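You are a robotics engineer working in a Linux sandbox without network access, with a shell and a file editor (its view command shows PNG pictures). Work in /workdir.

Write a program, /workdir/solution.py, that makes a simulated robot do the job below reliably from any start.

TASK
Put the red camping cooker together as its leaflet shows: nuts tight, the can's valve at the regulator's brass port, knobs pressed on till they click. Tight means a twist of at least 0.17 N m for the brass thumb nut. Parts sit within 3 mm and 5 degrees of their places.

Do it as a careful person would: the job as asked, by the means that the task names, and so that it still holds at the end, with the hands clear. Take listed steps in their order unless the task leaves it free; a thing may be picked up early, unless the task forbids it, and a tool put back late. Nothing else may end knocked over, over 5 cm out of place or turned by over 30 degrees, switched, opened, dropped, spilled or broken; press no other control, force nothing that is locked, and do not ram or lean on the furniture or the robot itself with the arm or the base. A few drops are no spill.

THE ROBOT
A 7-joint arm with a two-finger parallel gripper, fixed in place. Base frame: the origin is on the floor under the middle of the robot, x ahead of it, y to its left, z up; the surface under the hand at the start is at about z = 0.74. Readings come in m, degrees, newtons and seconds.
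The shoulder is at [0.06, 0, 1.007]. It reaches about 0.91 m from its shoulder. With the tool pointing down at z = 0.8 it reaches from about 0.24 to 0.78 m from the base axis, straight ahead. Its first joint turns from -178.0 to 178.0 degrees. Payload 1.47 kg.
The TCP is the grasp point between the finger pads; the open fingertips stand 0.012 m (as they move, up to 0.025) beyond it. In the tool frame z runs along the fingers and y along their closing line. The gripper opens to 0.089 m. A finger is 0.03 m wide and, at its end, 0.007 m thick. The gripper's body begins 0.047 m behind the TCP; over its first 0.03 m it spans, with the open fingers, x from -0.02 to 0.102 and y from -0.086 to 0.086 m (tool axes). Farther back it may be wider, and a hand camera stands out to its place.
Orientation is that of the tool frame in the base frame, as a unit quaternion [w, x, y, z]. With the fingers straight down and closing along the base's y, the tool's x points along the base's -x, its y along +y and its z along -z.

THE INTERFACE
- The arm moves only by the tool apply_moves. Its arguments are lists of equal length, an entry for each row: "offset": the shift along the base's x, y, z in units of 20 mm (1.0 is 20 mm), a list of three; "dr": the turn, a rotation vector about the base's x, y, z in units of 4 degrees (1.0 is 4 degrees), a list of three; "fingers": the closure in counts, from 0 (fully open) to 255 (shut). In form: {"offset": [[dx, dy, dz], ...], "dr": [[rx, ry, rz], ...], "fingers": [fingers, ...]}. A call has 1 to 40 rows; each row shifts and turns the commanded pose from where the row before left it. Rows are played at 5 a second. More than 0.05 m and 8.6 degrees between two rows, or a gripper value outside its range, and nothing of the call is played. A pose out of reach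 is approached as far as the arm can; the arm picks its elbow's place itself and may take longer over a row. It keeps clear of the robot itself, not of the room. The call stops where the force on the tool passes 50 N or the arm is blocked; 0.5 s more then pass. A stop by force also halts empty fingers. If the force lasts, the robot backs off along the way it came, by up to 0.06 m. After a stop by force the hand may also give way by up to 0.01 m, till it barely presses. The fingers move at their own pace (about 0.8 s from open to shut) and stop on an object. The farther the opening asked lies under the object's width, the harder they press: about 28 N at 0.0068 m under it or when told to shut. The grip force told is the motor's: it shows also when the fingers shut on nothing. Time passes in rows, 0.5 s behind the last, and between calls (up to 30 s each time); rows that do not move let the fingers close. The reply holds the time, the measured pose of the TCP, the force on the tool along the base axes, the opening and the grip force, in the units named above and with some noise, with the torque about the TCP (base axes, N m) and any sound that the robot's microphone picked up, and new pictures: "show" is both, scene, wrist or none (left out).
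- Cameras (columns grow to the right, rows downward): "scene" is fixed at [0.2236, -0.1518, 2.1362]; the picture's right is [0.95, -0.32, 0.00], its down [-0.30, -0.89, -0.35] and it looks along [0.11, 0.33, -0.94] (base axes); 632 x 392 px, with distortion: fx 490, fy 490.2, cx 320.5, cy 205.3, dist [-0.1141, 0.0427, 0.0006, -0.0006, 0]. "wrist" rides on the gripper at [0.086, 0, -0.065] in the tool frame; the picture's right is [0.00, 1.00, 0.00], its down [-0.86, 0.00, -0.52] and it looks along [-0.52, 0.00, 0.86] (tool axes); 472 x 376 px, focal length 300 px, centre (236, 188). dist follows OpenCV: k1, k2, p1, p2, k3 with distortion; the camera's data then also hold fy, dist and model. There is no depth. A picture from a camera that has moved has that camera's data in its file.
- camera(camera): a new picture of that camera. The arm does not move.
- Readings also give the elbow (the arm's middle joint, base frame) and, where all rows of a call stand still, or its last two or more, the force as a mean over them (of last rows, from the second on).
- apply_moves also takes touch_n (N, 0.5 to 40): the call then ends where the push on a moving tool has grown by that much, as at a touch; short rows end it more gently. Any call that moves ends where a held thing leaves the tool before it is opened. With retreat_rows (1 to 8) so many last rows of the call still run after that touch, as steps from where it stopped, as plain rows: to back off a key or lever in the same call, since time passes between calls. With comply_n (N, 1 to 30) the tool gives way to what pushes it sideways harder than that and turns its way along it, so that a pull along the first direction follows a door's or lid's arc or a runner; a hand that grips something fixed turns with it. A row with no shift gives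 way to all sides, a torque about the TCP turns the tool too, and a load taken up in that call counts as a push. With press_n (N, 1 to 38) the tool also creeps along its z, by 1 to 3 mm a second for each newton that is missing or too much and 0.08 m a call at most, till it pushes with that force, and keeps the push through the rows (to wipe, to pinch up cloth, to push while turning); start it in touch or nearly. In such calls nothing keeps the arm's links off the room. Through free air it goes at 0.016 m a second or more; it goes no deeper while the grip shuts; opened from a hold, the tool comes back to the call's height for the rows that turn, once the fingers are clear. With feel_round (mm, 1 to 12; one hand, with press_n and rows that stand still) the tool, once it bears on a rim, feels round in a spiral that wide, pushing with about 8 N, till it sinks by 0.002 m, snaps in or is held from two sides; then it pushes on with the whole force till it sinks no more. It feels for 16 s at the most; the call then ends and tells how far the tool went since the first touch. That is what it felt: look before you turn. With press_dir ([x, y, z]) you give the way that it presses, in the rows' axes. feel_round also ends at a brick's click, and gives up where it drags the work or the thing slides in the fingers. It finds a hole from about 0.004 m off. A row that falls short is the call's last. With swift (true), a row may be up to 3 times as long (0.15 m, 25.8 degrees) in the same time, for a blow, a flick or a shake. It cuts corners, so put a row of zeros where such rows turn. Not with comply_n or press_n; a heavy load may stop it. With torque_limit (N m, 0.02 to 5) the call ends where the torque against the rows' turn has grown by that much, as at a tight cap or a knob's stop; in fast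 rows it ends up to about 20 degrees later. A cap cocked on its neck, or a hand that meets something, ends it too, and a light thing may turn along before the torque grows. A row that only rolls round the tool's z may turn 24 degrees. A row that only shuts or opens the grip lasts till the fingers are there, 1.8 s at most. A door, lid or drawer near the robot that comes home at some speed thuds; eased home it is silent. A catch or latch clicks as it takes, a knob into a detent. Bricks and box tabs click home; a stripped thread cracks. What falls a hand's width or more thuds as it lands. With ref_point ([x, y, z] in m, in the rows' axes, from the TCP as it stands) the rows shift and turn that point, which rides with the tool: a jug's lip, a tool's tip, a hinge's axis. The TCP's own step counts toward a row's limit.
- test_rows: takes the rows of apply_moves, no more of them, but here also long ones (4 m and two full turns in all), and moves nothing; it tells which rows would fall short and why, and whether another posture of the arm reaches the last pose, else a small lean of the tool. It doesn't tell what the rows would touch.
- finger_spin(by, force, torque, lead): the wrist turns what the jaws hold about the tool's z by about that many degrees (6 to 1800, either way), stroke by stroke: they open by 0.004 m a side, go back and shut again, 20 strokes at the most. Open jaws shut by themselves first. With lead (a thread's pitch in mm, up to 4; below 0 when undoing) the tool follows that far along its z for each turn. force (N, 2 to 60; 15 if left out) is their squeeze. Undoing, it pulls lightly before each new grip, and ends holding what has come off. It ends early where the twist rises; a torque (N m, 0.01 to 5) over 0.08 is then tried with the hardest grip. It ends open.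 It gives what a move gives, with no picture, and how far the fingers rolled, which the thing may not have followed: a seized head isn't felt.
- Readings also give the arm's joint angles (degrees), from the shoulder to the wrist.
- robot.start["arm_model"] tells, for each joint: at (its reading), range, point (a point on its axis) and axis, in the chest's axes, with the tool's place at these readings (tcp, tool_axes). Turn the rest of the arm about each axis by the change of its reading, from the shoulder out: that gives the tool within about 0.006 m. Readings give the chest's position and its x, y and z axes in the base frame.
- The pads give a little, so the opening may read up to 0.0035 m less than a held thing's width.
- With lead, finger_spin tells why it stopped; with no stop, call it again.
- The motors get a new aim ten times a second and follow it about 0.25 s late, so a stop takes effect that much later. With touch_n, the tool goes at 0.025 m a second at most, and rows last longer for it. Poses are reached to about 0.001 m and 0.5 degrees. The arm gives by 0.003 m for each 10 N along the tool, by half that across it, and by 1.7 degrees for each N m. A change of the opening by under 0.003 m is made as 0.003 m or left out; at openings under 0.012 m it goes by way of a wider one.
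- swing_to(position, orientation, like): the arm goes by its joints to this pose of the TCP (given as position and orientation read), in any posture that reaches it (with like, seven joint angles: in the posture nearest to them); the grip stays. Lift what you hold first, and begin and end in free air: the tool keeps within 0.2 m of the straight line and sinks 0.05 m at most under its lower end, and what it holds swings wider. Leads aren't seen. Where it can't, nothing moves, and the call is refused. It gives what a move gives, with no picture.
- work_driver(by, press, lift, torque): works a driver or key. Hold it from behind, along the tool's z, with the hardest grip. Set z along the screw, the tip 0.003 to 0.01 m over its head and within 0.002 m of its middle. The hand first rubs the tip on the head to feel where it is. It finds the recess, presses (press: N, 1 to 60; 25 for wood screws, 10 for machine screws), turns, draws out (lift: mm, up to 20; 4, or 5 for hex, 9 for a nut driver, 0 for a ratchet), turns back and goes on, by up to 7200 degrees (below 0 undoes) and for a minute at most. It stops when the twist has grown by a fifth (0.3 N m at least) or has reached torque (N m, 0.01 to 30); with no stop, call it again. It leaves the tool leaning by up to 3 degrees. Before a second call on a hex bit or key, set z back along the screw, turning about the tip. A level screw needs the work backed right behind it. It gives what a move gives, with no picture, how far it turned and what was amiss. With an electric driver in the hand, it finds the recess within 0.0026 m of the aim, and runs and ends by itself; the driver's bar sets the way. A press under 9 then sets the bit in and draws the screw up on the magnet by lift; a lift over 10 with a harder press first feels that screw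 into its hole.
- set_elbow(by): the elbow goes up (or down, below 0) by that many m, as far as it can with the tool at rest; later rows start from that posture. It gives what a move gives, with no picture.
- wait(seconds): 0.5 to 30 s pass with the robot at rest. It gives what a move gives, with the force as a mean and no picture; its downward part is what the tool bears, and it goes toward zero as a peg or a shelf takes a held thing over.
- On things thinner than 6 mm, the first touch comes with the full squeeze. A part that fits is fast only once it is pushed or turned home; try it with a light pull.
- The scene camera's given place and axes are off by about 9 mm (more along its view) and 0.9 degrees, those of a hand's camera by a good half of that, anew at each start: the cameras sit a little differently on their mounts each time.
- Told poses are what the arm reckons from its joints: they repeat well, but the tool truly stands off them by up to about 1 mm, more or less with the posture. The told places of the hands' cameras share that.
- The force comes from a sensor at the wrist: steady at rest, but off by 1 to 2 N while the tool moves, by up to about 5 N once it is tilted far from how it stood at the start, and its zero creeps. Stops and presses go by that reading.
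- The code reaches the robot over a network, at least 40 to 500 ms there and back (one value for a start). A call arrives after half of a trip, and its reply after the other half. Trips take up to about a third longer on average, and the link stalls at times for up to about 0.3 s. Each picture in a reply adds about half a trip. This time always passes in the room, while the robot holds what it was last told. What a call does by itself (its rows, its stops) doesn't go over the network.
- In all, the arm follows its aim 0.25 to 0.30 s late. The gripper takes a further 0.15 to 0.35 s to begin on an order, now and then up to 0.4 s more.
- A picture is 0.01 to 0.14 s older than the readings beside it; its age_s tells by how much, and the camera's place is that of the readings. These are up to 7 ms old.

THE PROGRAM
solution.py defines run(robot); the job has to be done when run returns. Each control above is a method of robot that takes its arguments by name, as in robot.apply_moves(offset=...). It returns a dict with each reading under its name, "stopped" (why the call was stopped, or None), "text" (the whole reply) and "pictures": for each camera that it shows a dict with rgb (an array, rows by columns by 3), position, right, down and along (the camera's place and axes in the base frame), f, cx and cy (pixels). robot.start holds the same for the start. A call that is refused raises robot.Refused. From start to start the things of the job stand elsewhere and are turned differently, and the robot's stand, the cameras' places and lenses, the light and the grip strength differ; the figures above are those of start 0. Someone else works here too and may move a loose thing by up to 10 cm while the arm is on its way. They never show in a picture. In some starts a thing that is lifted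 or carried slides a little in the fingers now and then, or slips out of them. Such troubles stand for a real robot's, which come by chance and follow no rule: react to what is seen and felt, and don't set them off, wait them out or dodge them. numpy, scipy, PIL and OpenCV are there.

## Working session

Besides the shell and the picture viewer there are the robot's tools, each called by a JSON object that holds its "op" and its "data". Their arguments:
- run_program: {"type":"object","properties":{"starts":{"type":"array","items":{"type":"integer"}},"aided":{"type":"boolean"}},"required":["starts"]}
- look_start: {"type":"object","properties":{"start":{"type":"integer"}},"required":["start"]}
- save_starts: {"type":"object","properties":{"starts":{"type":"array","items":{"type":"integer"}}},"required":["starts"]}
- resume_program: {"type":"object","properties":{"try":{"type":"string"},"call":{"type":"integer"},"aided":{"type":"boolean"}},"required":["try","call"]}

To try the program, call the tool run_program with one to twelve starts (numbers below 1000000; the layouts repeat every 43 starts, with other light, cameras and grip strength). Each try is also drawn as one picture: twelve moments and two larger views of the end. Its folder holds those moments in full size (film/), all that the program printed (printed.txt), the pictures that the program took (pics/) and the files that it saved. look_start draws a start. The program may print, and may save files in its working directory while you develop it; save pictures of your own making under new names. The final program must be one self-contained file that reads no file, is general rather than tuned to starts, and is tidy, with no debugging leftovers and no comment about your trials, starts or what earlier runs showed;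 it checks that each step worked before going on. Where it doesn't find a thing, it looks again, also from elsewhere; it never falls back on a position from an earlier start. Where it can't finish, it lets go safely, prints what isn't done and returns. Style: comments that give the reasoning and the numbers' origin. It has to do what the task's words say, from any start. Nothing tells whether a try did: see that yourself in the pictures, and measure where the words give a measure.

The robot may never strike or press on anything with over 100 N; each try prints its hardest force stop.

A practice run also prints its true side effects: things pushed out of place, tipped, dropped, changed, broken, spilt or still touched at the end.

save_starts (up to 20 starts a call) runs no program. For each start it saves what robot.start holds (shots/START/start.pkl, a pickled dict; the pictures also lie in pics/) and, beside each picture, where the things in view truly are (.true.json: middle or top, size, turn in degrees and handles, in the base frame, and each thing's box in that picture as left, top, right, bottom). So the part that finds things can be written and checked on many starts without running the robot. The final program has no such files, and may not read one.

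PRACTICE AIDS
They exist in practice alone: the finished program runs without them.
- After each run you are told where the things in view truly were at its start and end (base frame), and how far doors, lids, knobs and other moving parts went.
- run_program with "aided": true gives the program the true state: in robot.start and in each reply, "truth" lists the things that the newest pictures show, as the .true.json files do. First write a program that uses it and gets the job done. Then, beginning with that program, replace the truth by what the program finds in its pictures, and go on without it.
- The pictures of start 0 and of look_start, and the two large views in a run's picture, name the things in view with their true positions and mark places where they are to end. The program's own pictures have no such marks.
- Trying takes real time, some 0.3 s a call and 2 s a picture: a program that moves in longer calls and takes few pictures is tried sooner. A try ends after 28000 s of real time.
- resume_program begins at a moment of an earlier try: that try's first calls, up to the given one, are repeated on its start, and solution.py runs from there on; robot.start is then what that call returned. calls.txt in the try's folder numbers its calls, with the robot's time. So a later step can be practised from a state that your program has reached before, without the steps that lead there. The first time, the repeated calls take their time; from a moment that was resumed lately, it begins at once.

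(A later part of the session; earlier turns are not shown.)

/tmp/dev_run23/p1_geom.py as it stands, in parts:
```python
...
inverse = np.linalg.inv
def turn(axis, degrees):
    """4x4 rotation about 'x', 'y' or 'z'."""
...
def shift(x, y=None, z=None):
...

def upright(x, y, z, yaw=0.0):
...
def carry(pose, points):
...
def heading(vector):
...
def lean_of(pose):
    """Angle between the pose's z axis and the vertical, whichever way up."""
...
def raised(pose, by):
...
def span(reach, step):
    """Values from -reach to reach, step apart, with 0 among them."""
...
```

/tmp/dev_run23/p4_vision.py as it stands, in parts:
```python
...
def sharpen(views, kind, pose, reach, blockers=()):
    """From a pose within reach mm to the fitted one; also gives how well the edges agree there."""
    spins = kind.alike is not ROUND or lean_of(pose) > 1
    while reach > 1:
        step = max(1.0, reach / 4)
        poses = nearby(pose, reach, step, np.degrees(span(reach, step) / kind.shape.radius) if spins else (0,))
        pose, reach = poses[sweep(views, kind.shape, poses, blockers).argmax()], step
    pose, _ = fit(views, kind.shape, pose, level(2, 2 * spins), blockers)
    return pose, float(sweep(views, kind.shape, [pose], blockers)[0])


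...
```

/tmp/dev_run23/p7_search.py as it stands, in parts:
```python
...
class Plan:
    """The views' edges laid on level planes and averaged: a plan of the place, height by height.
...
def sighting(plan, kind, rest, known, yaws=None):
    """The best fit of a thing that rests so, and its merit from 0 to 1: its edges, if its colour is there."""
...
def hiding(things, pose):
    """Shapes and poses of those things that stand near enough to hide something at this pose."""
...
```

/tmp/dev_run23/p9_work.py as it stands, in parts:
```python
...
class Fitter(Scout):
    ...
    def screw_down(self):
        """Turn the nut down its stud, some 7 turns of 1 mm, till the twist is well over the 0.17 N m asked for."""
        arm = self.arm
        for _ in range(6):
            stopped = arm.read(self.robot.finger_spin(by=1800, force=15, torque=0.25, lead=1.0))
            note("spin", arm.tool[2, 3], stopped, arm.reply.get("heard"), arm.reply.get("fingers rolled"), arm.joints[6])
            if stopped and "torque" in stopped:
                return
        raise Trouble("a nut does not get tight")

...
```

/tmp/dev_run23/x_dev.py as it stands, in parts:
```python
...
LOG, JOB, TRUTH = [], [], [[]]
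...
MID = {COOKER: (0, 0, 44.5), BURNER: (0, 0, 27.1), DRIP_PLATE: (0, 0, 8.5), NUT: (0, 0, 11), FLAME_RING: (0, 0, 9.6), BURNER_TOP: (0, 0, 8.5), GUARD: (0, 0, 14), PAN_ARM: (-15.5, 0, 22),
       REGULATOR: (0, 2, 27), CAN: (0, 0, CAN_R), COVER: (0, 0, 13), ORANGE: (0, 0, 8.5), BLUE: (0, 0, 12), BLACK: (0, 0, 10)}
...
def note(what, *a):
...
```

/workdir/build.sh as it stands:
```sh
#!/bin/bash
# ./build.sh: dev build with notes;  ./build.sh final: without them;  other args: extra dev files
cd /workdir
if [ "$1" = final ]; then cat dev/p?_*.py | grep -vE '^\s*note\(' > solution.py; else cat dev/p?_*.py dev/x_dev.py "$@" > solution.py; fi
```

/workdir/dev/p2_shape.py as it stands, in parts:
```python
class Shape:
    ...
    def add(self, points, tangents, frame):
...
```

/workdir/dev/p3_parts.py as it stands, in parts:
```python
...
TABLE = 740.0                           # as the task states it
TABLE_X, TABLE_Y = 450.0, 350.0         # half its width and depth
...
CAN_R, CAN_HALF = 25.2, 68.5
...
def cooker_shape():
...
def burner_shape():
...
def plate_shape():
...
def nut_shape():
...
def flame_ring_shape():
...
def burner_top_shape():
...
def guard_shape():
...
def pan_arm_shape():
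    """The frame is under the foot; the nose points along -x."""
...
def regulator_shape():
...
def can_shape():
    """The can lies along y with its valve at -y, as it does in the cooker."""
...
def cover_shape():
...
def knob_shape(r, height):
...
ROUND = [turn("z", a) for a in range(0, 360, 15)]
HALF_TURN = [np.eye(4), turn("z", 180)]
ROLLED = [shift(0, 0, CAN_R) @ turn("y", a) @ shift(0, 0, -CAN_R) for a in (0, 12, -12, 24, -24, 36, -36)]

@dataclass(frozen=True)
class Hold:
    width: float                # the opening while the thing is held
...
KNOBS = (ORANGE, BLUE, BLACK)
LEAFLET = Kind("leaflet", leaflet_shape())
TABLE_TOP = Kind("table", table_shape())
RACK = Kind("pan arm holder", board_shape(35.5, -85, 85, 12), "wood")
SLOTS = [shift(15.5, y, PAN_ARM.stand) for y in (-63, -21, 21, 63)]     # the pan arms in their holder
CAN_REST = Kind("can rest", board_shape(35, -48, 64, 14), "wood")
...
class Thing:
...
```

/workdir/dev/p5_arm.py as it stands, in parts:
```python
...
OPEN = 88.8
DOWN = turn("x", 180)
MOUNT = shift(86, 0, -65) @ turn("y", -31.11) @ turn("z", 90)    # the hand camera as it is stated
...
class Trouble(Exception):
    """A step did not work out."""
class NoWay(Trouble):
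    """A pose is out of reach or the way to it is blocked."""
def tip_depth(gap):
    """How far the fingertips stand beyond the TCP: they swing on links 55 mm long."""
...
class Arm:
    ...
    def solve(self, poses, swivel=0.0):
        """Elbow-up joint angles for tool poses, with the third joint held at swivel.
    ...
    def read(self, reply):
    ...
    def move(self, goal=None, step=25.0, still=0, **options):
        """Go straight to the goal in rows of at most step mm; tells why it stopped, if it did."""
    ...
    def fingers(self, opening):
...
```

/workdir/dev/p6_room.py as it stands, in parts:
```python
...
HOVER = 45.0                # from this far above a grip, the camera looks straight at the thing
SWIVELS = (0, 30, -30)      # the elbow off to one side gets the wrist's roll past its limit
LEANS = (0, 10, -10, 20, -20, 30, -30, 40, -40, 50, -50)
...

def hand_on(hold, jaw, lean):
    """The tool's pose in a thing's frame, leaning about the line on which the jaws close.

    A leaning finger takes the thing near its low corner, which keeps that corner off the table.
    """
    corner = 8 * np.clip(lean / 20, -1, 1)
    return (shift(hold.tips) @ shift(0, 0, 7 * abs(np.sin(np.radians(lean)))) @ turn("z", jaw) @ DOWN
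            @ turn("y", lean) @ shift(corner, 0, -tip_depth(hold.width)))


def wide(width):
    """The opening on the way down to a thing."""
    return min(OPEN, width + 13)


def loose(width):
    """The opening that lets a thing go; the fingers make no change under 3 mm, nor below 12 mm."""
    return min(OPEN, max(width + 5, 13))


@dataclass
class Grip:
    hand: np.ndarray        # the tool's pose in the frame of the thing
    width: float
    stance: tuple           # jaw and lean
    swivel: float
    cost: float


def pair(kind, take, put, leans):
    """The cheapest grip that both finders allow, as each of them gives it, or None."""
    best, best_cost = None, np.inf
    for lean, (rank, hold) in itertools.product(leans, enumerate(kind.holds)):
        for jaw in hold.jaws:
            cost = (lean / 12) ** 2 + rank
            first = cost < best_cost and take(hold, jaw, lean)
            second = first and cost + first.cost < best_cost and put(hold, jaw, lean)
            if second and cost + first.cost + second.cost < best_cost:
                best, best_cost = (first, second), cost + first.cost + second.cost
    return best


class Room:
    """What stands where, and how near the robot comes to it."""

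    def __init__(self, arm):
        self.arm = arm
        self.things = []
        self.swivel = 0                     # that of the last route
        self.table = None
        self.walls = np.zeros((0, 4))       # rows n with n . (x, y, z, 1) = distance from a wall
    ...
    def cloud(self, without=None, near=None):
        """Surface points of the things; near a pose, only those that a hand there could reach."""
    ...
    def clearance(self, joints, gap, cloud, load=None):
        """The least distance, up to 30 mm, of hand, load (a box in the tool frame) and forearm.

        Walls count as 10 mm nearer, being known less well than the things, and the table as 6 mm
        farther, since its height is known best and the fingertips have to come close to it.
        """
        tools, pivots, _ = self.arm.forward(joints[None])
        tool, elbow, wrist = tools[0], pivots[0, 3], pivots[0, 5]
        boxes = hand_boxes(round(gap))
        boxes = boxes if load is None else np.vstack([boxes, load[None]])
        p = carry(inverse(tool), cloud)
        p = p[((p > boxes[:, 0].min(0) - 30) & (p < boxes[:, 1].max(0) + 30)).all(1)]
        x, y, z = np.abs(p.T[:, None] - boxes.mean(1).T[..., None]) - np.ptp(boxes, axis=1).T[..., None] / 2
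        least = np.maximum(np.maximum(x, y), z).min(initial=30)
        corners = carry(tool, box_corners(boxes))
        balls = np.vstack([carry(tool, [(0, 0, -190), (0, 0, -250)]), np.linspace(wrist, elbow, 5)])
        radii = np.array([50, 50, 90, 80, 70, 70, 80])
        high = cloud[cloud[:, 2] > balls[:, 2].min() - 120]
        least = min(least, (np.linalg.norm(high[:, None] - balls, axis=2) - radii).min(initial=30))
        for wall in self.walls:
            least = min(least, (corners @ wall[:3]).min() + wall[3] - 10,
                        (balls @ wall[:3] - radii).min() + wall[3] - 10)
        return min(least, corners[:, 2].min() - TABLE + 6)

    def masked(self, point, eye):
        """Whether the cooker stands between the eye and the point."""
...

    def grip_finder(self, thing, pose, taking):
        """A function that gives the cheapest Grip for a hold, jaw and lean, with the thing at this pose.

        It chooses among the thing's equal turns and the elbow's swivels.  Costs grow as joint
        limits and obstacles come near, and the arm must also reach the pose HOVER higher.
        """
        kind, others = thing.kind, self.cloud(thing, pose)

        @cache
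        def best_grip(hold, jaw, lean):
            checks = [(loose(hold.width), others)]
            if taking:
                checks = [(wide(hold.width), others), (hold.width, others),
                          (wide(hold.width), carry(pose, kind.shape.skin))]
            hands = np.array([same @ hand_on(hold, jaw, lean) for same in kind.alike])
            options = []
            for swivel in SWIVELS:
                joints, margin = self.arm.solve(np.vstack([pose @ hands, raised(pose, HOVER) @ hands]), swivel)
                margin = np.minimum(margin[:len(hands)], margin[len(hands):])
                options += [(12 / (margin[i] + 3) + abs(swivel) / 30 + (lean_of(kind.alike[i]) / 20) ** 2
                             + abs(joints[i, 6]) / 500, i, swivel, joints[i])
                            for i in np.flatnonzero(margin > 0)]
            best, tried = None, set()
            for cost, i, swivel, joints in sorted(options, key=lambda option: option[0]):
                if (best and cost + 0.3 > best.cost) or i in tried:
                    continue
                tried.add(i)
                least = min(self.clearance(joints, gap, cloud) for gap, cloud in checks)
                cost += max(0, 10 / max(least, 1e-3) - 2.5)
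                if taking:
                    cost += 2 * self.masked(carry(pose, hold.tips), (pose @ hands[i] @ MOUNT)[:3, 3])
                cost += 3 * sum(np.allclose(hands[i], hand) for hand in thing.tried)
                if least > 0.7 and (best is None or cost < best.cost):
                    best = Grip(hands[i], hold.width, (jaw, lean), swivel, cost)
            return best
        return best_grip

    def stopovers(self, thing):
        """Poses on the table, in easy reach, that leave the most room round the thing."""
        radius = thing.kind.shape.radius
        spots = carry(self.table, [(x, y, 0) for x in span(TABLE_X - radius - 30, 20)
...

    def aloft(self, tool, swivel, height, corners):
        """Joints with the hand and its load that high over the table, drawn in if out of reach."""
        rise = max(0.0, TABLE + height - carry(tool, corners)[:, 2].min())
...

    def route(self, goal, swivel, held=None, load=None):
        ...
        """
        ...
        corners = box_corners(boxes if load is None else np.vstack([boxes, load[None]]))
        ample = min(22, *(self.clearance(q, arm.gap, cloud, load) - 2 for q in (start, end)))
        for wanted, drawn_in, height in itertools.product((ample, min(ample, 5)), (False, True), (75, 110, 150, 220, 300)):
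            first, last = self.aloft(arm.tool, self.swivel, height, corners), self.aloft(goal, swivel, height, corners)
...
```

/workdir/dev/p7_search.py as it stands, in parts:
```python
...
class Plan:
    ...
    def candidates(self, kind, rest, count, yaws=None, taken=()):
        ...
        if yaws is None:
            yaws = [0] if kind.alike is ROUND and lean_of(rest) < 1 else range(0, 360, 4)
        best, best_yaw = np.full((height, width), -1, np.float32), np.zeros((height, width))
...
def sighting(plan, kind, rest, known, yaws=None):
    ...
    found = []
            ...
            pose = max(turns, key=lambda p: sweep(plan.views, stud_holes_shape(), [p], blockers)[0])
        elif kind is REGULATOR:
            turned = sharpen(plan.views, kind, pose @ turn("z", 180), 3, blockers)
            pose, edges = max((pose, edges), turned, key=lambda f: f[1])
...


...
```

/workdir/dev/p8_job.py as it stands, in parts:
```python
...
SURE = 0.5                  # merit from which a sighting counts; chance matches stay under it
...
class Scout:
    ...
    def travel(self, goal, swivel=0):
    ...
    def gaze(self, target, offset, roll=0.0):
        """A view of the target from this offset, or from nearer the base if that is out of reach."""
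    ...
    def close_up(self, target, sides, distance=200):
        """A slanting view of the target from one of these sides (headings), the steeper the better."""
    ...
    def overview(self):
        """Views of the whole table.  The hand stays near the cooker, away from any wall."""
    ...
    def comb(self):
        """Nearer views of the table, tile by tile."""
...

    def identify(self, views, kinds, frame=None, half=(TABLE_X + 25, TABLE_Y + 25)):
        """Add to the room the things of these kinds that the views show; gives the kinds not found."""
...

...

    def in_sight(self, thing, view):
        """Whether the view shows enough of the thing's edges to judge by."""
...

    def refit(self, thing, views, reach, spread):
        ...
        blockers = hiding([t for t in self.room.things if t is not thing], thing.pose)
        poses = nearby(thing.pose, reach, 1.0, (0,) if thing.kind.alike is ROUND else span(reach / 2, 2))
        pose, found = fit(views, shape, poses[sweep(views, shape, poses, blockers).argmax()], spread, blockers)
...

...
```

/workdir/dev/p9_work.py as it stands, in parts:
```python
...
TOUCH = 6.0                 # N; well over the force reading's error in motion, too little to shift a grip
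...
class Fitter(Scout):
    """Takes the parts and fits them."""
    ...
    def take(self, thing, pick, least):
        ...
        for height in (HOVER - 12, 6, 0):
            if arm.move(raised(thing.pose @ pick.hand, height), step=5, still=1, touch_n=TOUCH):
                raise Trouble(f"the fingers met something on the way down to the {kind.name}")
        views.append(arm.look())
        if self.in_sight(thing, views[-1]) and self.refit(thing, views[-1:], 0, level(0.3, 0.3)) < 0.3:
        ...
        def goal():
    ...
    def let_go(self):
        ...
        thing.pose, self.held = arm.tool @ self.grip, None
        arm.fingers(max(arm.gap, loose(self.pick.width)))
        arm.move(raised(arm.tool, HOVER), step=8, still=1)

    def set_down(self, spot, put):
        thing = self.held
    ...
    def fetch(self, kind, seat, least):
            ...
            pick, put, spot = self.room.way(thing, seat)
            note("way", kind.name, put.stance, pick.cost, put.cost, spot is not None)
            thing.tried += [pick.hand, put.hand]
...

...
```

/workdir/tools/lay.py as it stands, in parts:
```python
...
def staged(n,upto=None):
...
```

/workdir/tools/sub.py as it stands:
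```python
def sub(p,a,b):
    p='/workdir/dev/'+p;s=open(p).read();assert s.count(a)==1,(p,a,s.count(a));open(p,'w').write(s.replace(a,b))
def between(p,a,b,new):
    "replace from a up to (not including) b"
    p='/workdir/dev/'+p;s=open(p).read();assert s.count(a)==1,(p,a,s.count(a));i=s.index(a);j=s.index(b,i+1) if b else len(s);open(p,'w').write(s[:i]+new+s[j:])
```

View /workdir/v/a.png

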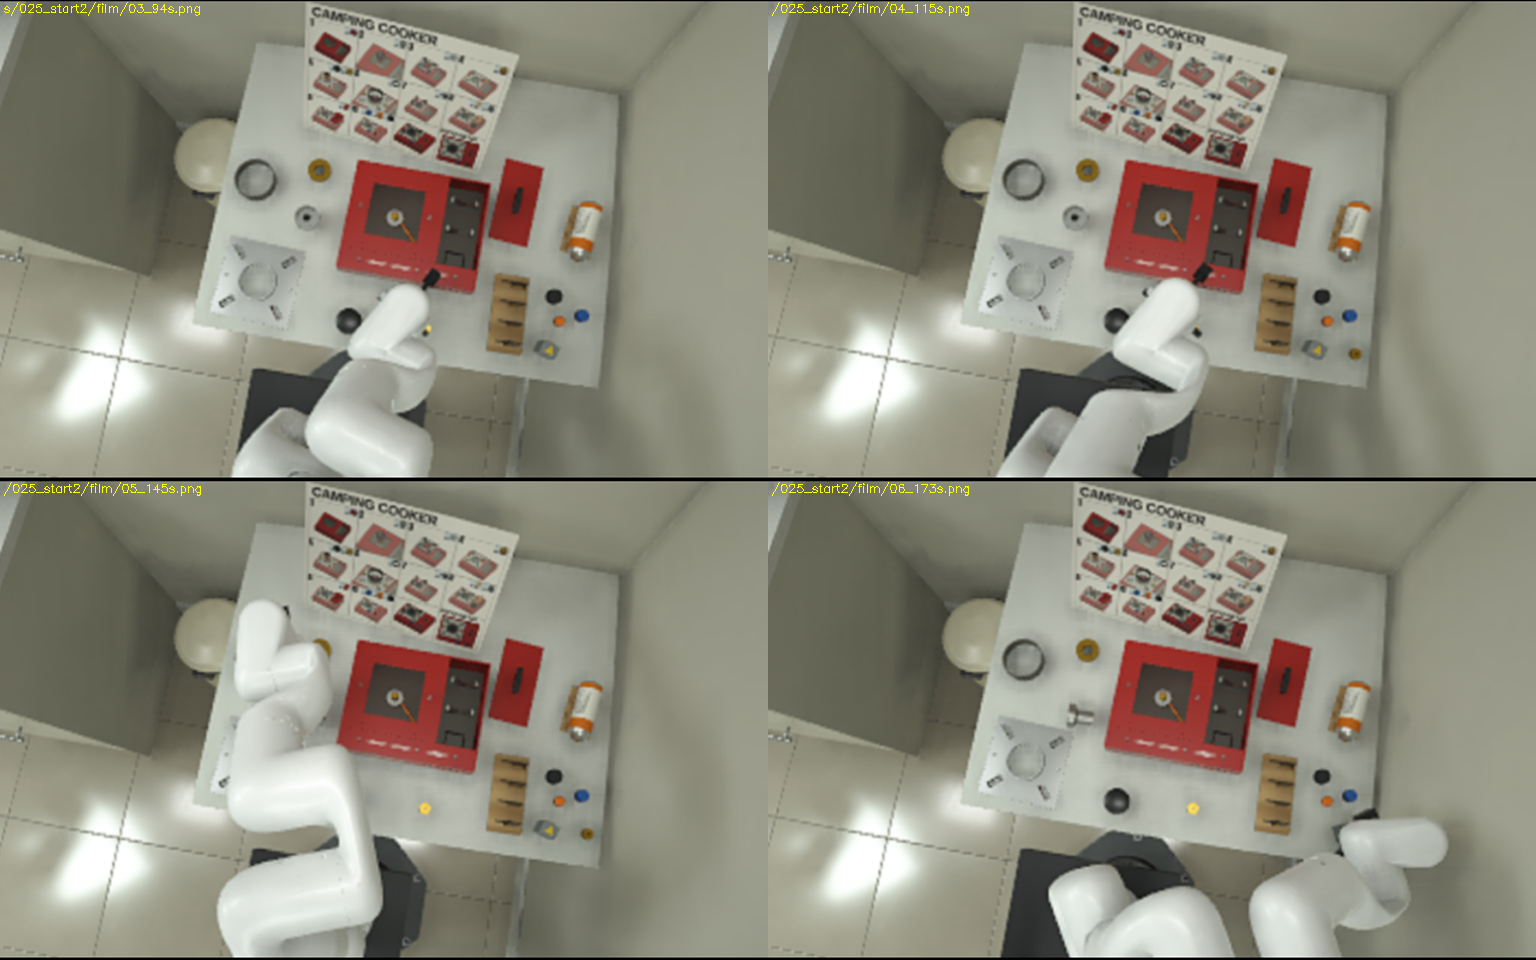

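```bash
cd /workdir && python - <<'E'
exec(open('/workdir/tools/sub.py').read())
# ---- parts
between('p3_parts.py','@dataclass(frozen=True)\nclass Hold:','LEAFLET = Kind(','''SIDE, OVER = turn("y", 90), turn("y", 180)


@dataclass(frozen=True)
class Hold:
    width: float                # the opening while the thing is held
    tips: tuple                 # the point between the fingertips
    jaws: tuple = (0,)          # headings of the tool's x at which the jaws fit it


@dataclass(eq=False)
class Kind:
    name: str
    shape: Shape
    colour: str = "any"
    holds: list = field(default_factory=list)                   # the best first
    alike: list = field(default_factory=lambda: [np.eye(4)])    # turns that leave it the same
    entry: float = 0.0          # how far it slides into its place
    proud: float = 2.5          # if it stops this near its place, it is in and may be let go
    stand: float = 0.0          # height of its underside over the table while it waits
    falls: list = field(default_factory=list)                   # turns in which it can lie after a fall
    pinches: list = field(default_factory=list)                 # holds for then, by the middle of the contact

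    @property
    def middle(self):
        return (self.shape.points.min(0) + self.shape.points.max(0)) / 2

    def ground(self, pose):
        return carry(pose, self.shape.skin)[:, 2].min()

    def lying(self, fall):
        """Its pose when it lies so turned, with its middle over the origin."""
        return shift(*-carry(fall, self.middle)[:2], -self.ground(fall)) @ fall

    def is_round(self, pose):
        return self.alike is ROUND and lean_of(pose) < 30


def round_part(name, shape, colour, width, tips, pinch, entry, proud=2.5, falls=(SIDE, OVER)):
    return Kind(name, shape, colour, [Hold(width, (0, 0, tips))], ROUND, entry, proud,
                falls=list(falls), pinches=[Hold(width, (0, 0, pinch), (0, 180))])


COOKER = Kind("red camping cooker", cooker_shape(), "red")
# On its side the burner lies on the rims of its foot and its flange.
BURNER = round_part("burner body", burner_shape(), "grey", 54, 36, 48, 20, 5, (turn("y", 75), OVER))
DRIP_PLATE = Kind("steel drip plate", plate_shape(), "grey", [Hold(84, (0, 0, 4.5), tuple(range(0, 180, 15)))],
                  HALF_TURN, 13, 4)
NUT = round_part("brass thumb nut", nut_shape(), "brass", 24.4, 8, 15, 10, 7.5)
FLAME_RING = round_part("brass flame ring", flame_ring_shape(), "brass", 52, 8.5, 13, 7)
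BURNER_TOP = round_part("black burner top", burner_top_shape(), "black", 56, 4, 11, 7)
# The guard is wider than the jaws open, so it is taken by its wall; the flat inner finger
# bridges the wall's curve by 2.7 mm.
GUARD = Kind("wind guard ring", guard_shape(), "grey", [Hold(5.7, (0, 43.1, 17), (0, 180))], ROUND, 12, 5)
# A pan arm falls flat or onto its nose.  Flat, it is pinched across its foot, between socket and nose.
PAN_ARM = Kind("black pan arm", pan_arm_shape(), "black", [Hold(4, (-5, 0, 22), (0, 180))], entry=14, proud=9, stand=12,
               falls=[turn("x", 90), turn("x", -90), turn("y", -50)],
               pinches=[Hold(4, (-2, 0, 30), (0, 180)), Hold(24, (0, 0, 25), (90, 270))])
REGULATOR = Kind("gas regulator", regulator_shape(), "grey",
                 [Hold(36, (0, 0, 34), (90, 270)), Hold(30, (0, 2, 25), (0, 180))], entry=6,
                 falls=[turn("x", 90), turn("x", -90), SIDE, turn("y", -90)],
                 pinches=[Hold(36, (0, 0, 32), (90, 270)), Hold(30, (0, 2, 32), (0, 180))])
CAN = Kind("slim butane can", can_shape(), "orange",
           [Hold(2 * CAN_R, (0, y, CAN_R - 4), (90, 270)) for y in (16, 28)], ROLLED, 12, 5, stand=6)
COVER = Kind("red bay cover", cover_shape(), "red", [Hold(13.5, (0, 0, 12.5), (90, 270))], HALF_TURN, 8)
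ORANGE = round_part("orange spark button", knob_shape(11, 17), "orange", 22, 5, 11, 10, 5, [SIDE])
BLUE = round_part("blue lock knob", knob_shape(13.2, 24), "blue", 26.4, 6, 14, 10, 5, [SIDE])
BLACK = round_part("black gas knob", knob_shape(16.7, 20), "black", 33.4, 6, 11, 10, 5, [SIDE])
KNOBS = (ORANGE, BLUE, BLACK)
''')
# ---- room
between('p6_room.py','def hand_on(hold, jaw, lean):','class Room:','''def wide(width):
    """The opening on the way down to a thing."""
    return min(OPEN, width + 13)


def loose(width):
    """The opening that lets a thing go; the fingers make no change under 3 mm, nor below 12 mm."""
    return min(OPEN, max(width + 5, 13))


@dataclass(eq=False)
class Grip:
    hand: np.ndarray        # the tool's pose in the frame of the thing
    width: float
    cost: float
    swivel: float = 0


@cache
def usual_grips(kind, leans):
    """Grips on an upright thing; the tool leans about the line on which the jaws close.

    A leaning finger takes the thing near its low corner, which keeps that corner off the table.
    """
    return [Grip(shift(hold.tips) @ shift(0, 0, 7 * abs(np.sin(np.radians(lean)))) @ turn("z", jaw) @ DOWN
                 @ turn("y", lean) @ shift(8 * np.clip(lean / 20, -1, 1), 0, -tip_depth(hold.width)),
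                 hold.width, (lean / 12) ** 2 + rank)
            for lean in leans for rank, hold in enumerate(kind.holds) for jaw in hold.jaws]


def slanted_grips(kind, poses):
    """Grips that turn a fallen thing from one pose to the other.

    In both the jaws close level and the fingers, 30 mm wide, point down and end 1 mm off the
    ground.  Within that they get the pinch as far onto their pads as they can.
    """
    grips, side, grounds = [], span(15, 0.5), [kind.ground(pose) + 1 for pose in poses]
    for hold, lean, which in itertools.product(kind.pinches, range(-180, 180, 6), (0, 1)):
        frame = shift(hold.tips) @ turn("z", hold.jaws[which]) @ DOWN @ turn("y", lean)
        tools = [pose @ frame for pose in poses]
        if all(tool[2, 2] < -0.25 and abs(tool[2, 1]) < 0.1 for tool in tools):
            depth = np.min([(tool[2, 3] - ground + side * tool[2, 0] - 15 * abs(tool[2, 0])) / -tool[2, 2]
                            for tool, ground in zip(tools, grounds)], axis=0).clip(max=10)
            on_pad = np.minimum(depth, 16 - np.abs(side))
            i = on_pad.argmax()
            if on_pad[i] > 0.5:
                grips.append(Grip(frame @ shift(side[i], 0, depth[i] - tip_depth(hold.width)), hold.width,
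                                  sum((lean_of(tool) / 25) ** 2 for tool in tools) + 6 / on_pad[i]))
    return grips


def pair(grips, take, put):
    """The cheapest of the grips that both finders allow, as each of them gives it, or None."""
    best, best_cost = None, np.inf
    for grip in sorted(grips, key=lambda g: g.cost):
        first = grip.cost < best_cost and take(grip)
        second = first and grip.cost + first.cost < best_cost and put(grip)
        if second and grip.cost + first.cost + second.cost < best_cost:
            best, best_cost = (first, second), grip.cost + first.cost + second.cost
    return best


''')
between('p6_room.py','''        Walls count as 10 mm nearer''','''        """
        tools, pivots''','''        Walls count as 10 mm nearer, being known less well than the things.  To the pads the table
        counts as 6 mm farther, since its height is known best and they have to come close to it.
''')
sub('p6_room.py','''        return min(least, corners[:, 2].min() - TABLE + 6)
''','''        heights = corners[:, 2].reshape(-1, 8).min(1) - TABLE
        heights[[0, 4]] += 6
        return min(least, heights.min(), (balls[:, 2] - radii).min() - TABLE)
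''')
between('p6_room.py','    def grip_finder(self','    def aloft(self','''    def grip_finder(self, thing, pose, taking):
        """A function that gives the cheapest way to have a Grip on the thing at this pose, or None.

        It chooses among the thing's equal turns and the elbow's swivels.  Costs grow as joint
        limits and obstacles come near, and the arm must also reach the pose HOVER higher.
        """
        kind, others = thing.kind, self.cloud(thing, pose)
        turns = kind.alike if lean_of(pose) < 30 else [np.eye(4)]

        @cache
        def cheapest(grip):
            checks = [(loose(grip.width), others)]
            if taking:
                checks = [(wide(grip.width), others), (grip.width, others),
                          (wide(grip.width), carry(pose, kind.shape.skin))]
            hands, options = np.array(turns) @ grip.hand, []
            for swivel in SWIVELS:
                joints, margin = self.arm.solve(np.vstack([pose @ hands, raised(pose, HOVER) @ hands]), swivel)
                margin = np.minimum(margin[:len(hands)], margin[len(hands):])
                options += [(12 / (margin[i] + 3) + abs(swivel) / 30 + (lean_of(turns[i]) / 20) ** 2
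                             + abs(joints[i, 6]) / 500, i, swivel, joints[i])
                            for i in np.flatnonzero(margin > 0)]
            best, seen = None, set()
            for cost, i, swivel, joints in sorted(options, key=lambda option: option[0]):
                if (best and cost + 0.3 > best.cost) or i in seen:
                    continue
                seen.add(i)
                least = min(self.clearance(joints, gap, cloud) for gap, cloud in checks)
                cost += max(0, 10 / max(least, 1e-3) - 2.5)
                if taking:
                    cost += 2 * self.masked(carry(pose @ hands[i], (0, 0, tip_depth(grip.width))),
                                            (pose @ hands[i] @ MOUNT)[:3, 3])
                cost += 3 * any(np.allclose(hands[i], hand) for hand in thing.tried)
                if least > 0.7 and (best is None or cost < best.cost):
                    best = Grip(hands[i], grip.width, cost, swivel)
            return best
        return cheapest

    def stopovers(self, thing, rest=np.eye(4)):
        """Poses on the table, in easy reach, that leave the most room round the thing when it rests so."""
        radius = thing.kind.shape.radius
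        grid = np.array([(x, y, 0) for x in span(TABLE_X, 20) for y in span(TABLE_Y, 20)])
        spots = carry(self.table, grid)
        free = np.minimum(cKDTree(self.cloud(thing)[:, :2]).query(spots[:, :2])[0],
                          ((TABLE_X, TABLE_Y) - np.abs(grid[:, :2])).min(1) - 20) - radius
        merit = np.minimum(free, 70) - 0.3 * np.maximum(np.abs(np.hypot(spots[:, 0], spots[:, 1]) - 520) - 100, 0)
        merit = np.where(free > 8, merit - 0.01 * np.linalg.norm(spots - thing.pose[:3, 3], axis=1), -np.inf)
        for _ in range(4):
            if merit.max() == -np.inf:
                return
            spot = spots[merit.argmax()]
            merit[np.linalg.norm(spots - spot, axis=1) < 100] = -np.inf
            for yaw in (0,) if thing.kind.is_round(rest) else (-90, 90, 0, 180):
                yield upright(*spot, heading(spot) + yaw) @ rest

    def way(self, thing, seat):
        """Grips to take the thing and to put it, and the stopover to put it at first, if one is needed.

        What stands very near, very far or by a wall cannot be taken as its seat needs it held.
        """
        kind = thing.kind
        if thing.pose[2, 2] < 0.75:
            return self.way_up(thing, seat)
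        grips = usual_grips(kind, (0,) if kind is NUT else LEANS)       # a nut is spun about the tool's own axis
        take, put = self.grip_finder(thing, thing.pose, True), self.grip_finder(thing, seat, False)
        direct = pair(grips, take, put)
        if direct:
            return *direct, None
        for spot in self.stopovers(thing):
            if pair(grips, self.grip_finder(thing, spot, True), put):
                first = pair(usual_grips(kind, LEANS), take, self.grip_finder(thing, spot, False))
                if first:
                    return *first, spot
        raise NoWay(f"there is no room to take the {kind.name} and put it in its place")

    def way_up(self, thing, seat):
        """The same for a fallen thing.  One grip turns it by a right angle, so upside down it takes two."""
        kind = thing.kind

        def grips(start, end):
            return pair(slanted_grips(kind, (start, end)),
                        self.grip_finder(thing, start, True), self.grip_finder(thing, end, False))

        ends = list(self.stopovers(thing, kind.lying(kind.falls[0]) if thing.pose[2, 2] < -0.5 else np.eye(4)))
        if kind is PAN_ARM:                         # it would hardly stay standing on its thin foot
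            ends.insert(0, seat)
        for end in ends:
            found = grips(thing.pose, end)
            if found:
                return *found, None if end is seat else end
        # It points the wrong way for the slanted hand, so it is first laid elsewhere as it is.
        fall = shift(-thing.pose[:3, 3]) @ thing.pose
        for spot in self.stopovers(thing, kind.lying(max(kind.falls, key=lambda f: f[2] @ fall[2]))):
            found = any(grips(spot, end) for end in ends[:2]) and grips(thing.pose, spot)
            if found:
                return *found, spot
        raise NoWay(f"there is no room to set the fallen {kind.name} upright")

''')
sub('p6_room.py','''        ample = min(22, *(self.clearance(q, arm.gap, cloud, load) - 2 for q in (start, end)))
''','''        at_start, at_end = (self.clearance(q, arm.gap, cloud, load) for q in (start, end))
        if at_end < 0:
            raise NoWay("there is no room at a pose")
        ample = min(22, at_start - 2, at_end - 2)
''')
sub('p4_vision.py','    spins = kind.alike is not ROUND or lean_of(pose) > 1\n','    spins = not kind.is_round(pose)\n')
sub('p7_search.py','[0] if kind.alike is ROUND and lean_of(rest) < 1 else','[0] if kind.is_round(rest) else')
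sub('p8_job.py','(0,) if thing.kind.alike is ROUND else span(reach / 2, 2)','(0,) if thing.kind.is_round(thing.pose) else span(reach / 2, 2)')
between('p8_job.py','    def identify(self','    def in_sight(self','''    def identify(self, views, kinds, frame=None, half=(TABLE_X + 25, TABLE_Y + 25), fallen=False):
        """Add to the room the things of these kinds that the views show; gives the kinds not found."""
        room, missing = self.room, []
        hiders = [t for t in room.things if t.kind in (COOKER, LEAFLET)]
        plan = Plan(views, room.table if frame is None else frame, *half, hiders)
        for kind in kinds:
            # The holder is sought together with the pan arms in it.
            stale = [t for t in room.things if kind is RACK and t.kind in (RACK, PAN_ARM) and not t.mounted]
            known = [t for t in room.things if not (t.lost or t in stale or t.kind is CAN_REST)]
            rests = [shift(0, 0, z) for z in {0, kind.stand}] + [kind.lying(fall) for fall in kind.falls if fallen]
            pose, merit = max((sighting(plan, kind, rest, known) for rest in rests), key=lambda f: f[1])
            new = [Thing(kind, pose)]
            if kind is RACK:
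                new, merit = self.racked(views, pose, known)
            elif kind is CAN and not any(t.kind is CAN_REST for t in room.things):
                room.things.append(Thing(CAN_REST, raised(pose, TABLE - pose[2, 3])))
            note("found", kind, pose, merit)
            if merit > SURE:
                stale += [t for t in room.things if t.kind is kind and t.lost][:1]
                room.things = [t for t in room.things if t not in stale] + new
            else:
                missing.append(kind)
        return missing

    def racked(self, views, pose, known):
        """The holder, which may point either way, with the pan arms still in it; and their merit."""
        options, due = [], len(SLOTS) - sum(t.kind is PAN_ARM for t in known)
        for rack in (pose, pose @ turn("z", 180)):
            fits = [sharpen(views, PAN_ARM, rack @ slot, 2, hiding(known, rack)) for slot in SLOTS]
            merits = np.array([merit for _, merit in fits])
            note("racked", 100 * merits)
            filled = sorted(i for i in np.argsort(-merits)[:due] if merits[i] >= 0.6 * abs(merits.max())) or [0]
            arms = [Thing(PAN_ARM, fits[i][0]) for i in filled]
            options.append(([Thing(RACK, rack)] + arms, 1.5 * merits[filled].mean()))   # a third of their edges is black on black
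        return max(options, key=lambda option: option[1])

    def seek(self, kind):
        """A loose thing of this kind.  One that is lost is sought round its last place, then everywhere."""
        for attempt in range(4):
            due = [t for t in self.room.things if t.kind is kind and not t.mounted]
            lost = [t for t in due if t.lost]
            if due and not lost:
                return due[0]
            if attempt == 3:
                raise Trouble(f"the {kind.name} was not found")
            self.arm.fingers(OPEN)
            if lost and attempt == 0:
                spot = np.r_[lost[0].pose[:2, 3], TABLE]
                views, area = self.gaze(spot, (0, 0, 330)), (shift(spot), (200, 200))
                for side in (90, -90):
                    views += self.close_up(spot, [heading(spot) + side, heading(spot) + 1.6 * side], 300)
            else:
                views, area = self.comb() + (self.overview() if attempt == 2 else []), ()
            if views and self.identify(views, [kind], *area, fallen=True) and kind is PAN_ARM:
                self.identify(views, [RACK], *area)

''')
sub('p9_work.py','''        arm.fingers(max(arm.gap, loose(self.pick.width)))
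        arm.move(raised''','''        arm.fingers(max(arm.gap, loose(self.pick.width)))
        if lean_of(arm.tool) > 25:                  # slanted fingers may stand under an overhang
            arm.move(arm.tool @ shift(0, 0, -12), step=4)
        arm.move(raised''')
sub('p9_work.py','''note("way", kind.name, put.stance, pick.cost''','''note("way", kind.name, round(lean_of(thing.pose @ pick.hand)), round(lean_of(put.hand)), pick.cost''')
sub('p9_work.py','''            if arm.move(raised(thing.pose @ pick.hand, height), step=5, still=1, touch_n=TOUCH):
                raise Trouble(f"the fingers met something on the way down to the {kind.name}")
''','''            goal = thing.pose @ pick.hand
            if arm.move(raised(goal, height), step=5 if height else 1.5, still=1, touch_n=TOUCH):
                note("met", arm.tool[2, 3] - goal[2, 3])
                if arm.tool[2, 3] > goal[2, 3] + 2:
                    raise Trouble(f"the fingers met something on the way down to the {kind.name}")
                arm.move(raised(arm.tool, 0.7))     # they have only touched the table
''')
sub('p7_search.py','''            turned = sharpen(plan.views, kind, pose @ turn("z", 180), 3, blockers)''','''            turned = sharpen(plan.views, kind, pose @ turn("z", 180), 3, blockers)''')
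sub('p7_search.py','        elif kind is REGULATOR:','        elif kind is REGULATOR and lean_of(pose) < 1:')
E
./build.sh; cat > /tmp/t1.py <<'E'
exec(open('/workdir/tools/lay.py').read())
import collections
rng=np.random.default_rng(0); R=collections.defaultdict(list); T0=time.time()
for n in range(0,43,3):
    for kind in (BURNER,NUT,BURNER_TOP,PAN_ARM,REGULATOR,BLACK):
        s=staged(n,kind)
        if not s: continue
        room,t,S,tp=s; p0=t.pose.copy()
        for fi,fall in enumerate(kind.falls[:3]):
            tree=cKDTree(room.cloud(t)[:,:2])
            while True:
                a=rng.uniform(0,.7); xy=(1-a)*p0[:2,3]+a*S[:2,3]+rng.normal(0,50,2); q=carry(inverse(tp),[*xy,TABLE])
                if tree.query(xy)[0]>kind.shape.radius+12 and abs(q[0])<420 and abs(q[1])<320: break
            t.pose=upright(*xy,TABLE,rng.uniform(0,360))@kind.lying(fall); k=0; t0=time.time()
            try:
                while k<5:
                    a,b,spot=room.way(t,S); k+=1
                    if spot is None: break
                    t.pose=spot
            except NoWay: k=-k-1
            R[kind.name,fi].append((k,time.time()-t0)); t.pose=p0
for k,v in R.items(): print(k,[x for x,_ in v],'%.1f'%max(x for _,x in v))
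E
timeout 550 python /tmp/t1.py
```

```text
(no output)
```

```bash
cd /workdir && sed -i 's/R\[kind.name,fi\].append((k,time.time()-t0))/R[kind.name,fi].append((k,time.time()-t0)); print(n,kind.name,fi,k,round(time.time()-t0,1),len(slanted_grips(kind,(kind.lying(fall),np.eye(4)))),flush=True)/; s/range(0,43,3)/(0,3)/' /tmp/t1.py && timeout 200 python /tmp/t1.py | head -32 | paste -sd';'
```

```text
0 burner body 0 2 0.4 26;0 burner body 1 3 4.0 0;0 brass thumb nut 0 3 5.6 20;0 brass thumb nut 1 5 29.4 0;0 black burner top 0 3 7.1 20;0 black burner top 1 4 11.1 0;0 black pan arm 0 -1 18.2 14;0 black pan arm 1 2 0.9 14;0 black pan arm 2 1 0.9 34;0 gas regulator 0 2 0.6 20;0 gas regulator 1 2 0.5 20;0 gas regulator 2 2 0.3 20;0 black gas knob 0 2 0.5 20;3 burner body 0 2 0.6 26;3 burner body 1 3 2.2 0;3 brass thumb nut 0 3 6.0 20;3 brass thumb nut 1 4 6.9 0;3 black burner top 0 2 0.6 20;3 black burner top 1 4 10.3 0;3 black pan arm 0 3 7.4 14;3 black pan arm 1 2 8.0 14;3 black pan arm 2 1 0.6 34;3 gas regulator 0 2 0.6 20;3 gas regulator 1 2 0.6 20;3 gas regulator 2 2 0.5 20;3 black gas knob 0 2 0.8 20;('burner body', 0) [2, 2] 0.6;('burner body', 1) [3, 3] 4.0;('brass thumb nut', 0) [3, 3] 6.0;('brass thumb nut', 1) [5, 4] 29.4;('black burner top', 0) [3, 2] 7.1;('black burner top', 1) [4, 4] 11.1
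```

```bash
cd /workdir && python - <<'E'
exec(open('/workdir/tools/sub.py').read())
between('p6_room.py','    def way_up(self','    def aloft(self','''    def way_up(self, thing, seat):
        """The same for a fallen thing.  One grip turns it by a right angle, so upside down it takes two."""
        kind = thing.kind
        now = kind.lying(max(kind.falls, key=lambda fall: fall[2, :3] @ thing.pose[2, :3]))
        then = kind.lying(kind.falls[0]) if now[2, 2] < -0.5 else np.eye(4)
        # A pan arm would hardly stay standing on its thin foot, so it goes straight to its seat if it can.
        ends = [seat] * (kind is PAN_ARM) + list(self.stopovers(thing, then))
        puts = [self.grip_finder(thing, end, False) for end in ends]
        take, righting = self.grip_finder(thing, thing.pose, True), slanted_grips(kind, (now, then))
        for end, put in zip(ends, puts):
            found = pair(righting, take, put)
            if found:
                return *found, None if end is seat else end
        # It points the wrong way for the slanted hand, so it is first laid elsewhere, turned.
        steep = sorted(slanted_grips(kind, (now, now)), key=lambda grip: grip.cost)[:24]
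        for spot in self.stopovers(thing, now):
            again = self.grip_finder(thing, spot, True)
            if any(pair(righting, again, put) for put in puts[:5]):
                found = pair(steep, take, self.grip_finder(thing, spot, False))
                if found:
                    return *found, spot
        raise NoWay(f"there is no room to set the fallen {kind.name} upright")

''')
sub('p9_work.py','''        for _ in range(4):
            thing = self.seek(kind)''','''        for _ in range(6):
            thing = self.seek(kind)''')
E
./build.sh; sed -i 's/; print(n,kind.name.*flush=True)//; s/in (0,3):/in range(int(sys.argv[1]),43,6):/' /tmp/t1.py; sed -i 's/if spot is None: break/if spot is None: break\n                    if kind is PAN_ARM and spot[2,2]>.9: k+=0.5/' /tmp/t1.py; (timeout 500 python /tmp/t1.py 0 > /tmp/o0 & timeout 500 python /tmp/t1.py 3 > /tmp/o3; wait); paste /tmp/o0 /tmp/o3
```

```text
('burner body', 0) [2, -1, 3, -1, 2, 2, 3, 2] 7.1	('burner body', 0) [2, -1, 3, 3, 2, 2, 2] 6.3
('burner body', 1) [3, 5, 3, 3, 3, 3, 4, 3] 7.3	('burner body', 1) [3, 3, 3, 3, 3, 3, 4] 3.6
('brass thumb nut', 0) [3, 2, 3, 3, 3, -1, 3] 7.3	('brass thumb nut', 0) [-1, -1, 3, 2, 2, 3, 2] 9.1
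('brass thumb nut', 1) [5, 4, 4, 4, 5, 4, 4] 9.0	('brass thumb nut', 1) [5, 4, 4, 4, 4, 5, 4] 8.9
('black burner top', 0) [3, 3, 2, 3, -1, 2, 3, 3] 7.7	('black burner top', 0) [3, 2, 2, 3, 3, 2] 5.2
('black burner top', 1) [4, 4, 4, 4, 4, 4, 4, 4] 9.5	('black burner top', 1) [4, 4, 4, 4, 4, 4] 9.2
('black pan arm', 0) [3.5, 3.5, 3.5, 2, 2.5, 1, -1, 2] 5.5	('black pan arm', 0) [3.5, 1, 1, 2, 2.5, 3.5, 3.5] 2.2
('black pan arm', 1) [2.5, 1, 2.5, 1, 3.5, 2, -1, 2] 5.6	('black pan arm', 1) [-1, 2.5, 1, 1, 2, 2, 1] 6.2
('black pan arm', 2) [1, 2.5, 1, 1, 1, 1, 1, 1] 1.1	('black pan arm', 2) [1, 1, 1, 1, 2.5, 1, 1] 1.2
('gas regulator', 0) [2, 3, 3, 3, 2, 2, 2, 2] 1.6	('gas regulator', 0) [2, 2, 2, 2, 2, 2, 3] 3.3
('gas regulator', 1) [2, 2, 2, 3, 3, 2, 3, 2] 2.3	('gas regulator', 1) [2, 2, 3, 2, 2, 2, 2] 1.9
('gas regulator', 2) [2, 3, 2, 2, 2, 2, 2, 3] 3.3	('gas regulator', 2) [2, 2, 2, 2, 3, 2, 2] 2.7
('black gas knob', 0) [2, 2, 3, 2, 2, 2, 2, 2] 1.7	('black gas knob', 0) [3, 2, 2, 3, 2, 2, 2] 3.2
```

```bash
cd /workdir && cat > dev/x_drop2.py <<'E'
_fetch = Fitter.fetch
DROPS = [BURNER, NUT, PAN_ARM, PAN_ARM, PAN_ARM, REGULATOR, ORANGE, BLACK]
STEPS = [s for i, s in enumerate(STEPS) if i in (0, 1, 2, 7, 8, 9, 11, 14, 16)]
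DONE = []
def fetch(self, kind, seat, least):
    put = _fetch(self, kind, seat, least); thing, arm = self.held, self.arm
    if kind in DROPS and thing not in DONE and not any(np.linalg.norm(seat[:3, 3] - s) < 10 for s in DONE if isinstance(s, np.ndarray)):
        DONE.append(seat[:3, 3]); DROPS.remove(kind); rng = np.random.default_rng(int(self.cooker.pose[0, 3]) + len(DONE))
        spot = next(self.room.stopovers(thing)); a = rng.uniform(0, 6.28); d = np.array([np.cos(a), np.sin(a), 0]) * 0.35
        self.travel(shift(np.r_[spot[:2, 3] - arm.tool[:2, 3], 25]) @ arm.tool)
        c = round(255 * (1 - arm.opening / OPEN)); o = round(255 * (1 - loose(self.pick.width) / OPEN))
        tip = [[0, 0, 0]] * 5 if kind is PAN_ARM else [(arm.tool[:3, 1] * 1.6).tolist()] * 4 + [[0, 0, 0]]
        arm.read(self.robot.apply_moves(offset=[[0, 0, 0.1]] * 5, dr=tip if kind is not BURNER else [[0, 0, 0]] * 5, fingers=[c] * 5))
        arm.read(self.robot.apply_moves(offset=[d.tolist()] * 5, dr=[[0, 0, 0]] * 5, fingers=[c] + [o] * 4))
        raise Trouble("TEST DROP")
    return put
Fitter.fetch = fetch
def vs_truth(kind, pose):
    c = [t for t in TRUTH[0] if t['name'] == kind.name]
    if not c or kind not in MID: return ''
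    m = carry(pose, MID[kind]); t = min(c, key=lambda t: np.linalg.norm(1000 * np.array(t['centre']) - m))
    return f"T{1000 * np.array(t['centre']) - m} tilt{t.get('tilt')}/{np.degrees(np.arccos(np.clip(pose[2, 2], -1, 1))):.0f}"
E
./build.sh dev/x_drop2.py && python -c "import solution"
```

```text
(no output)
```

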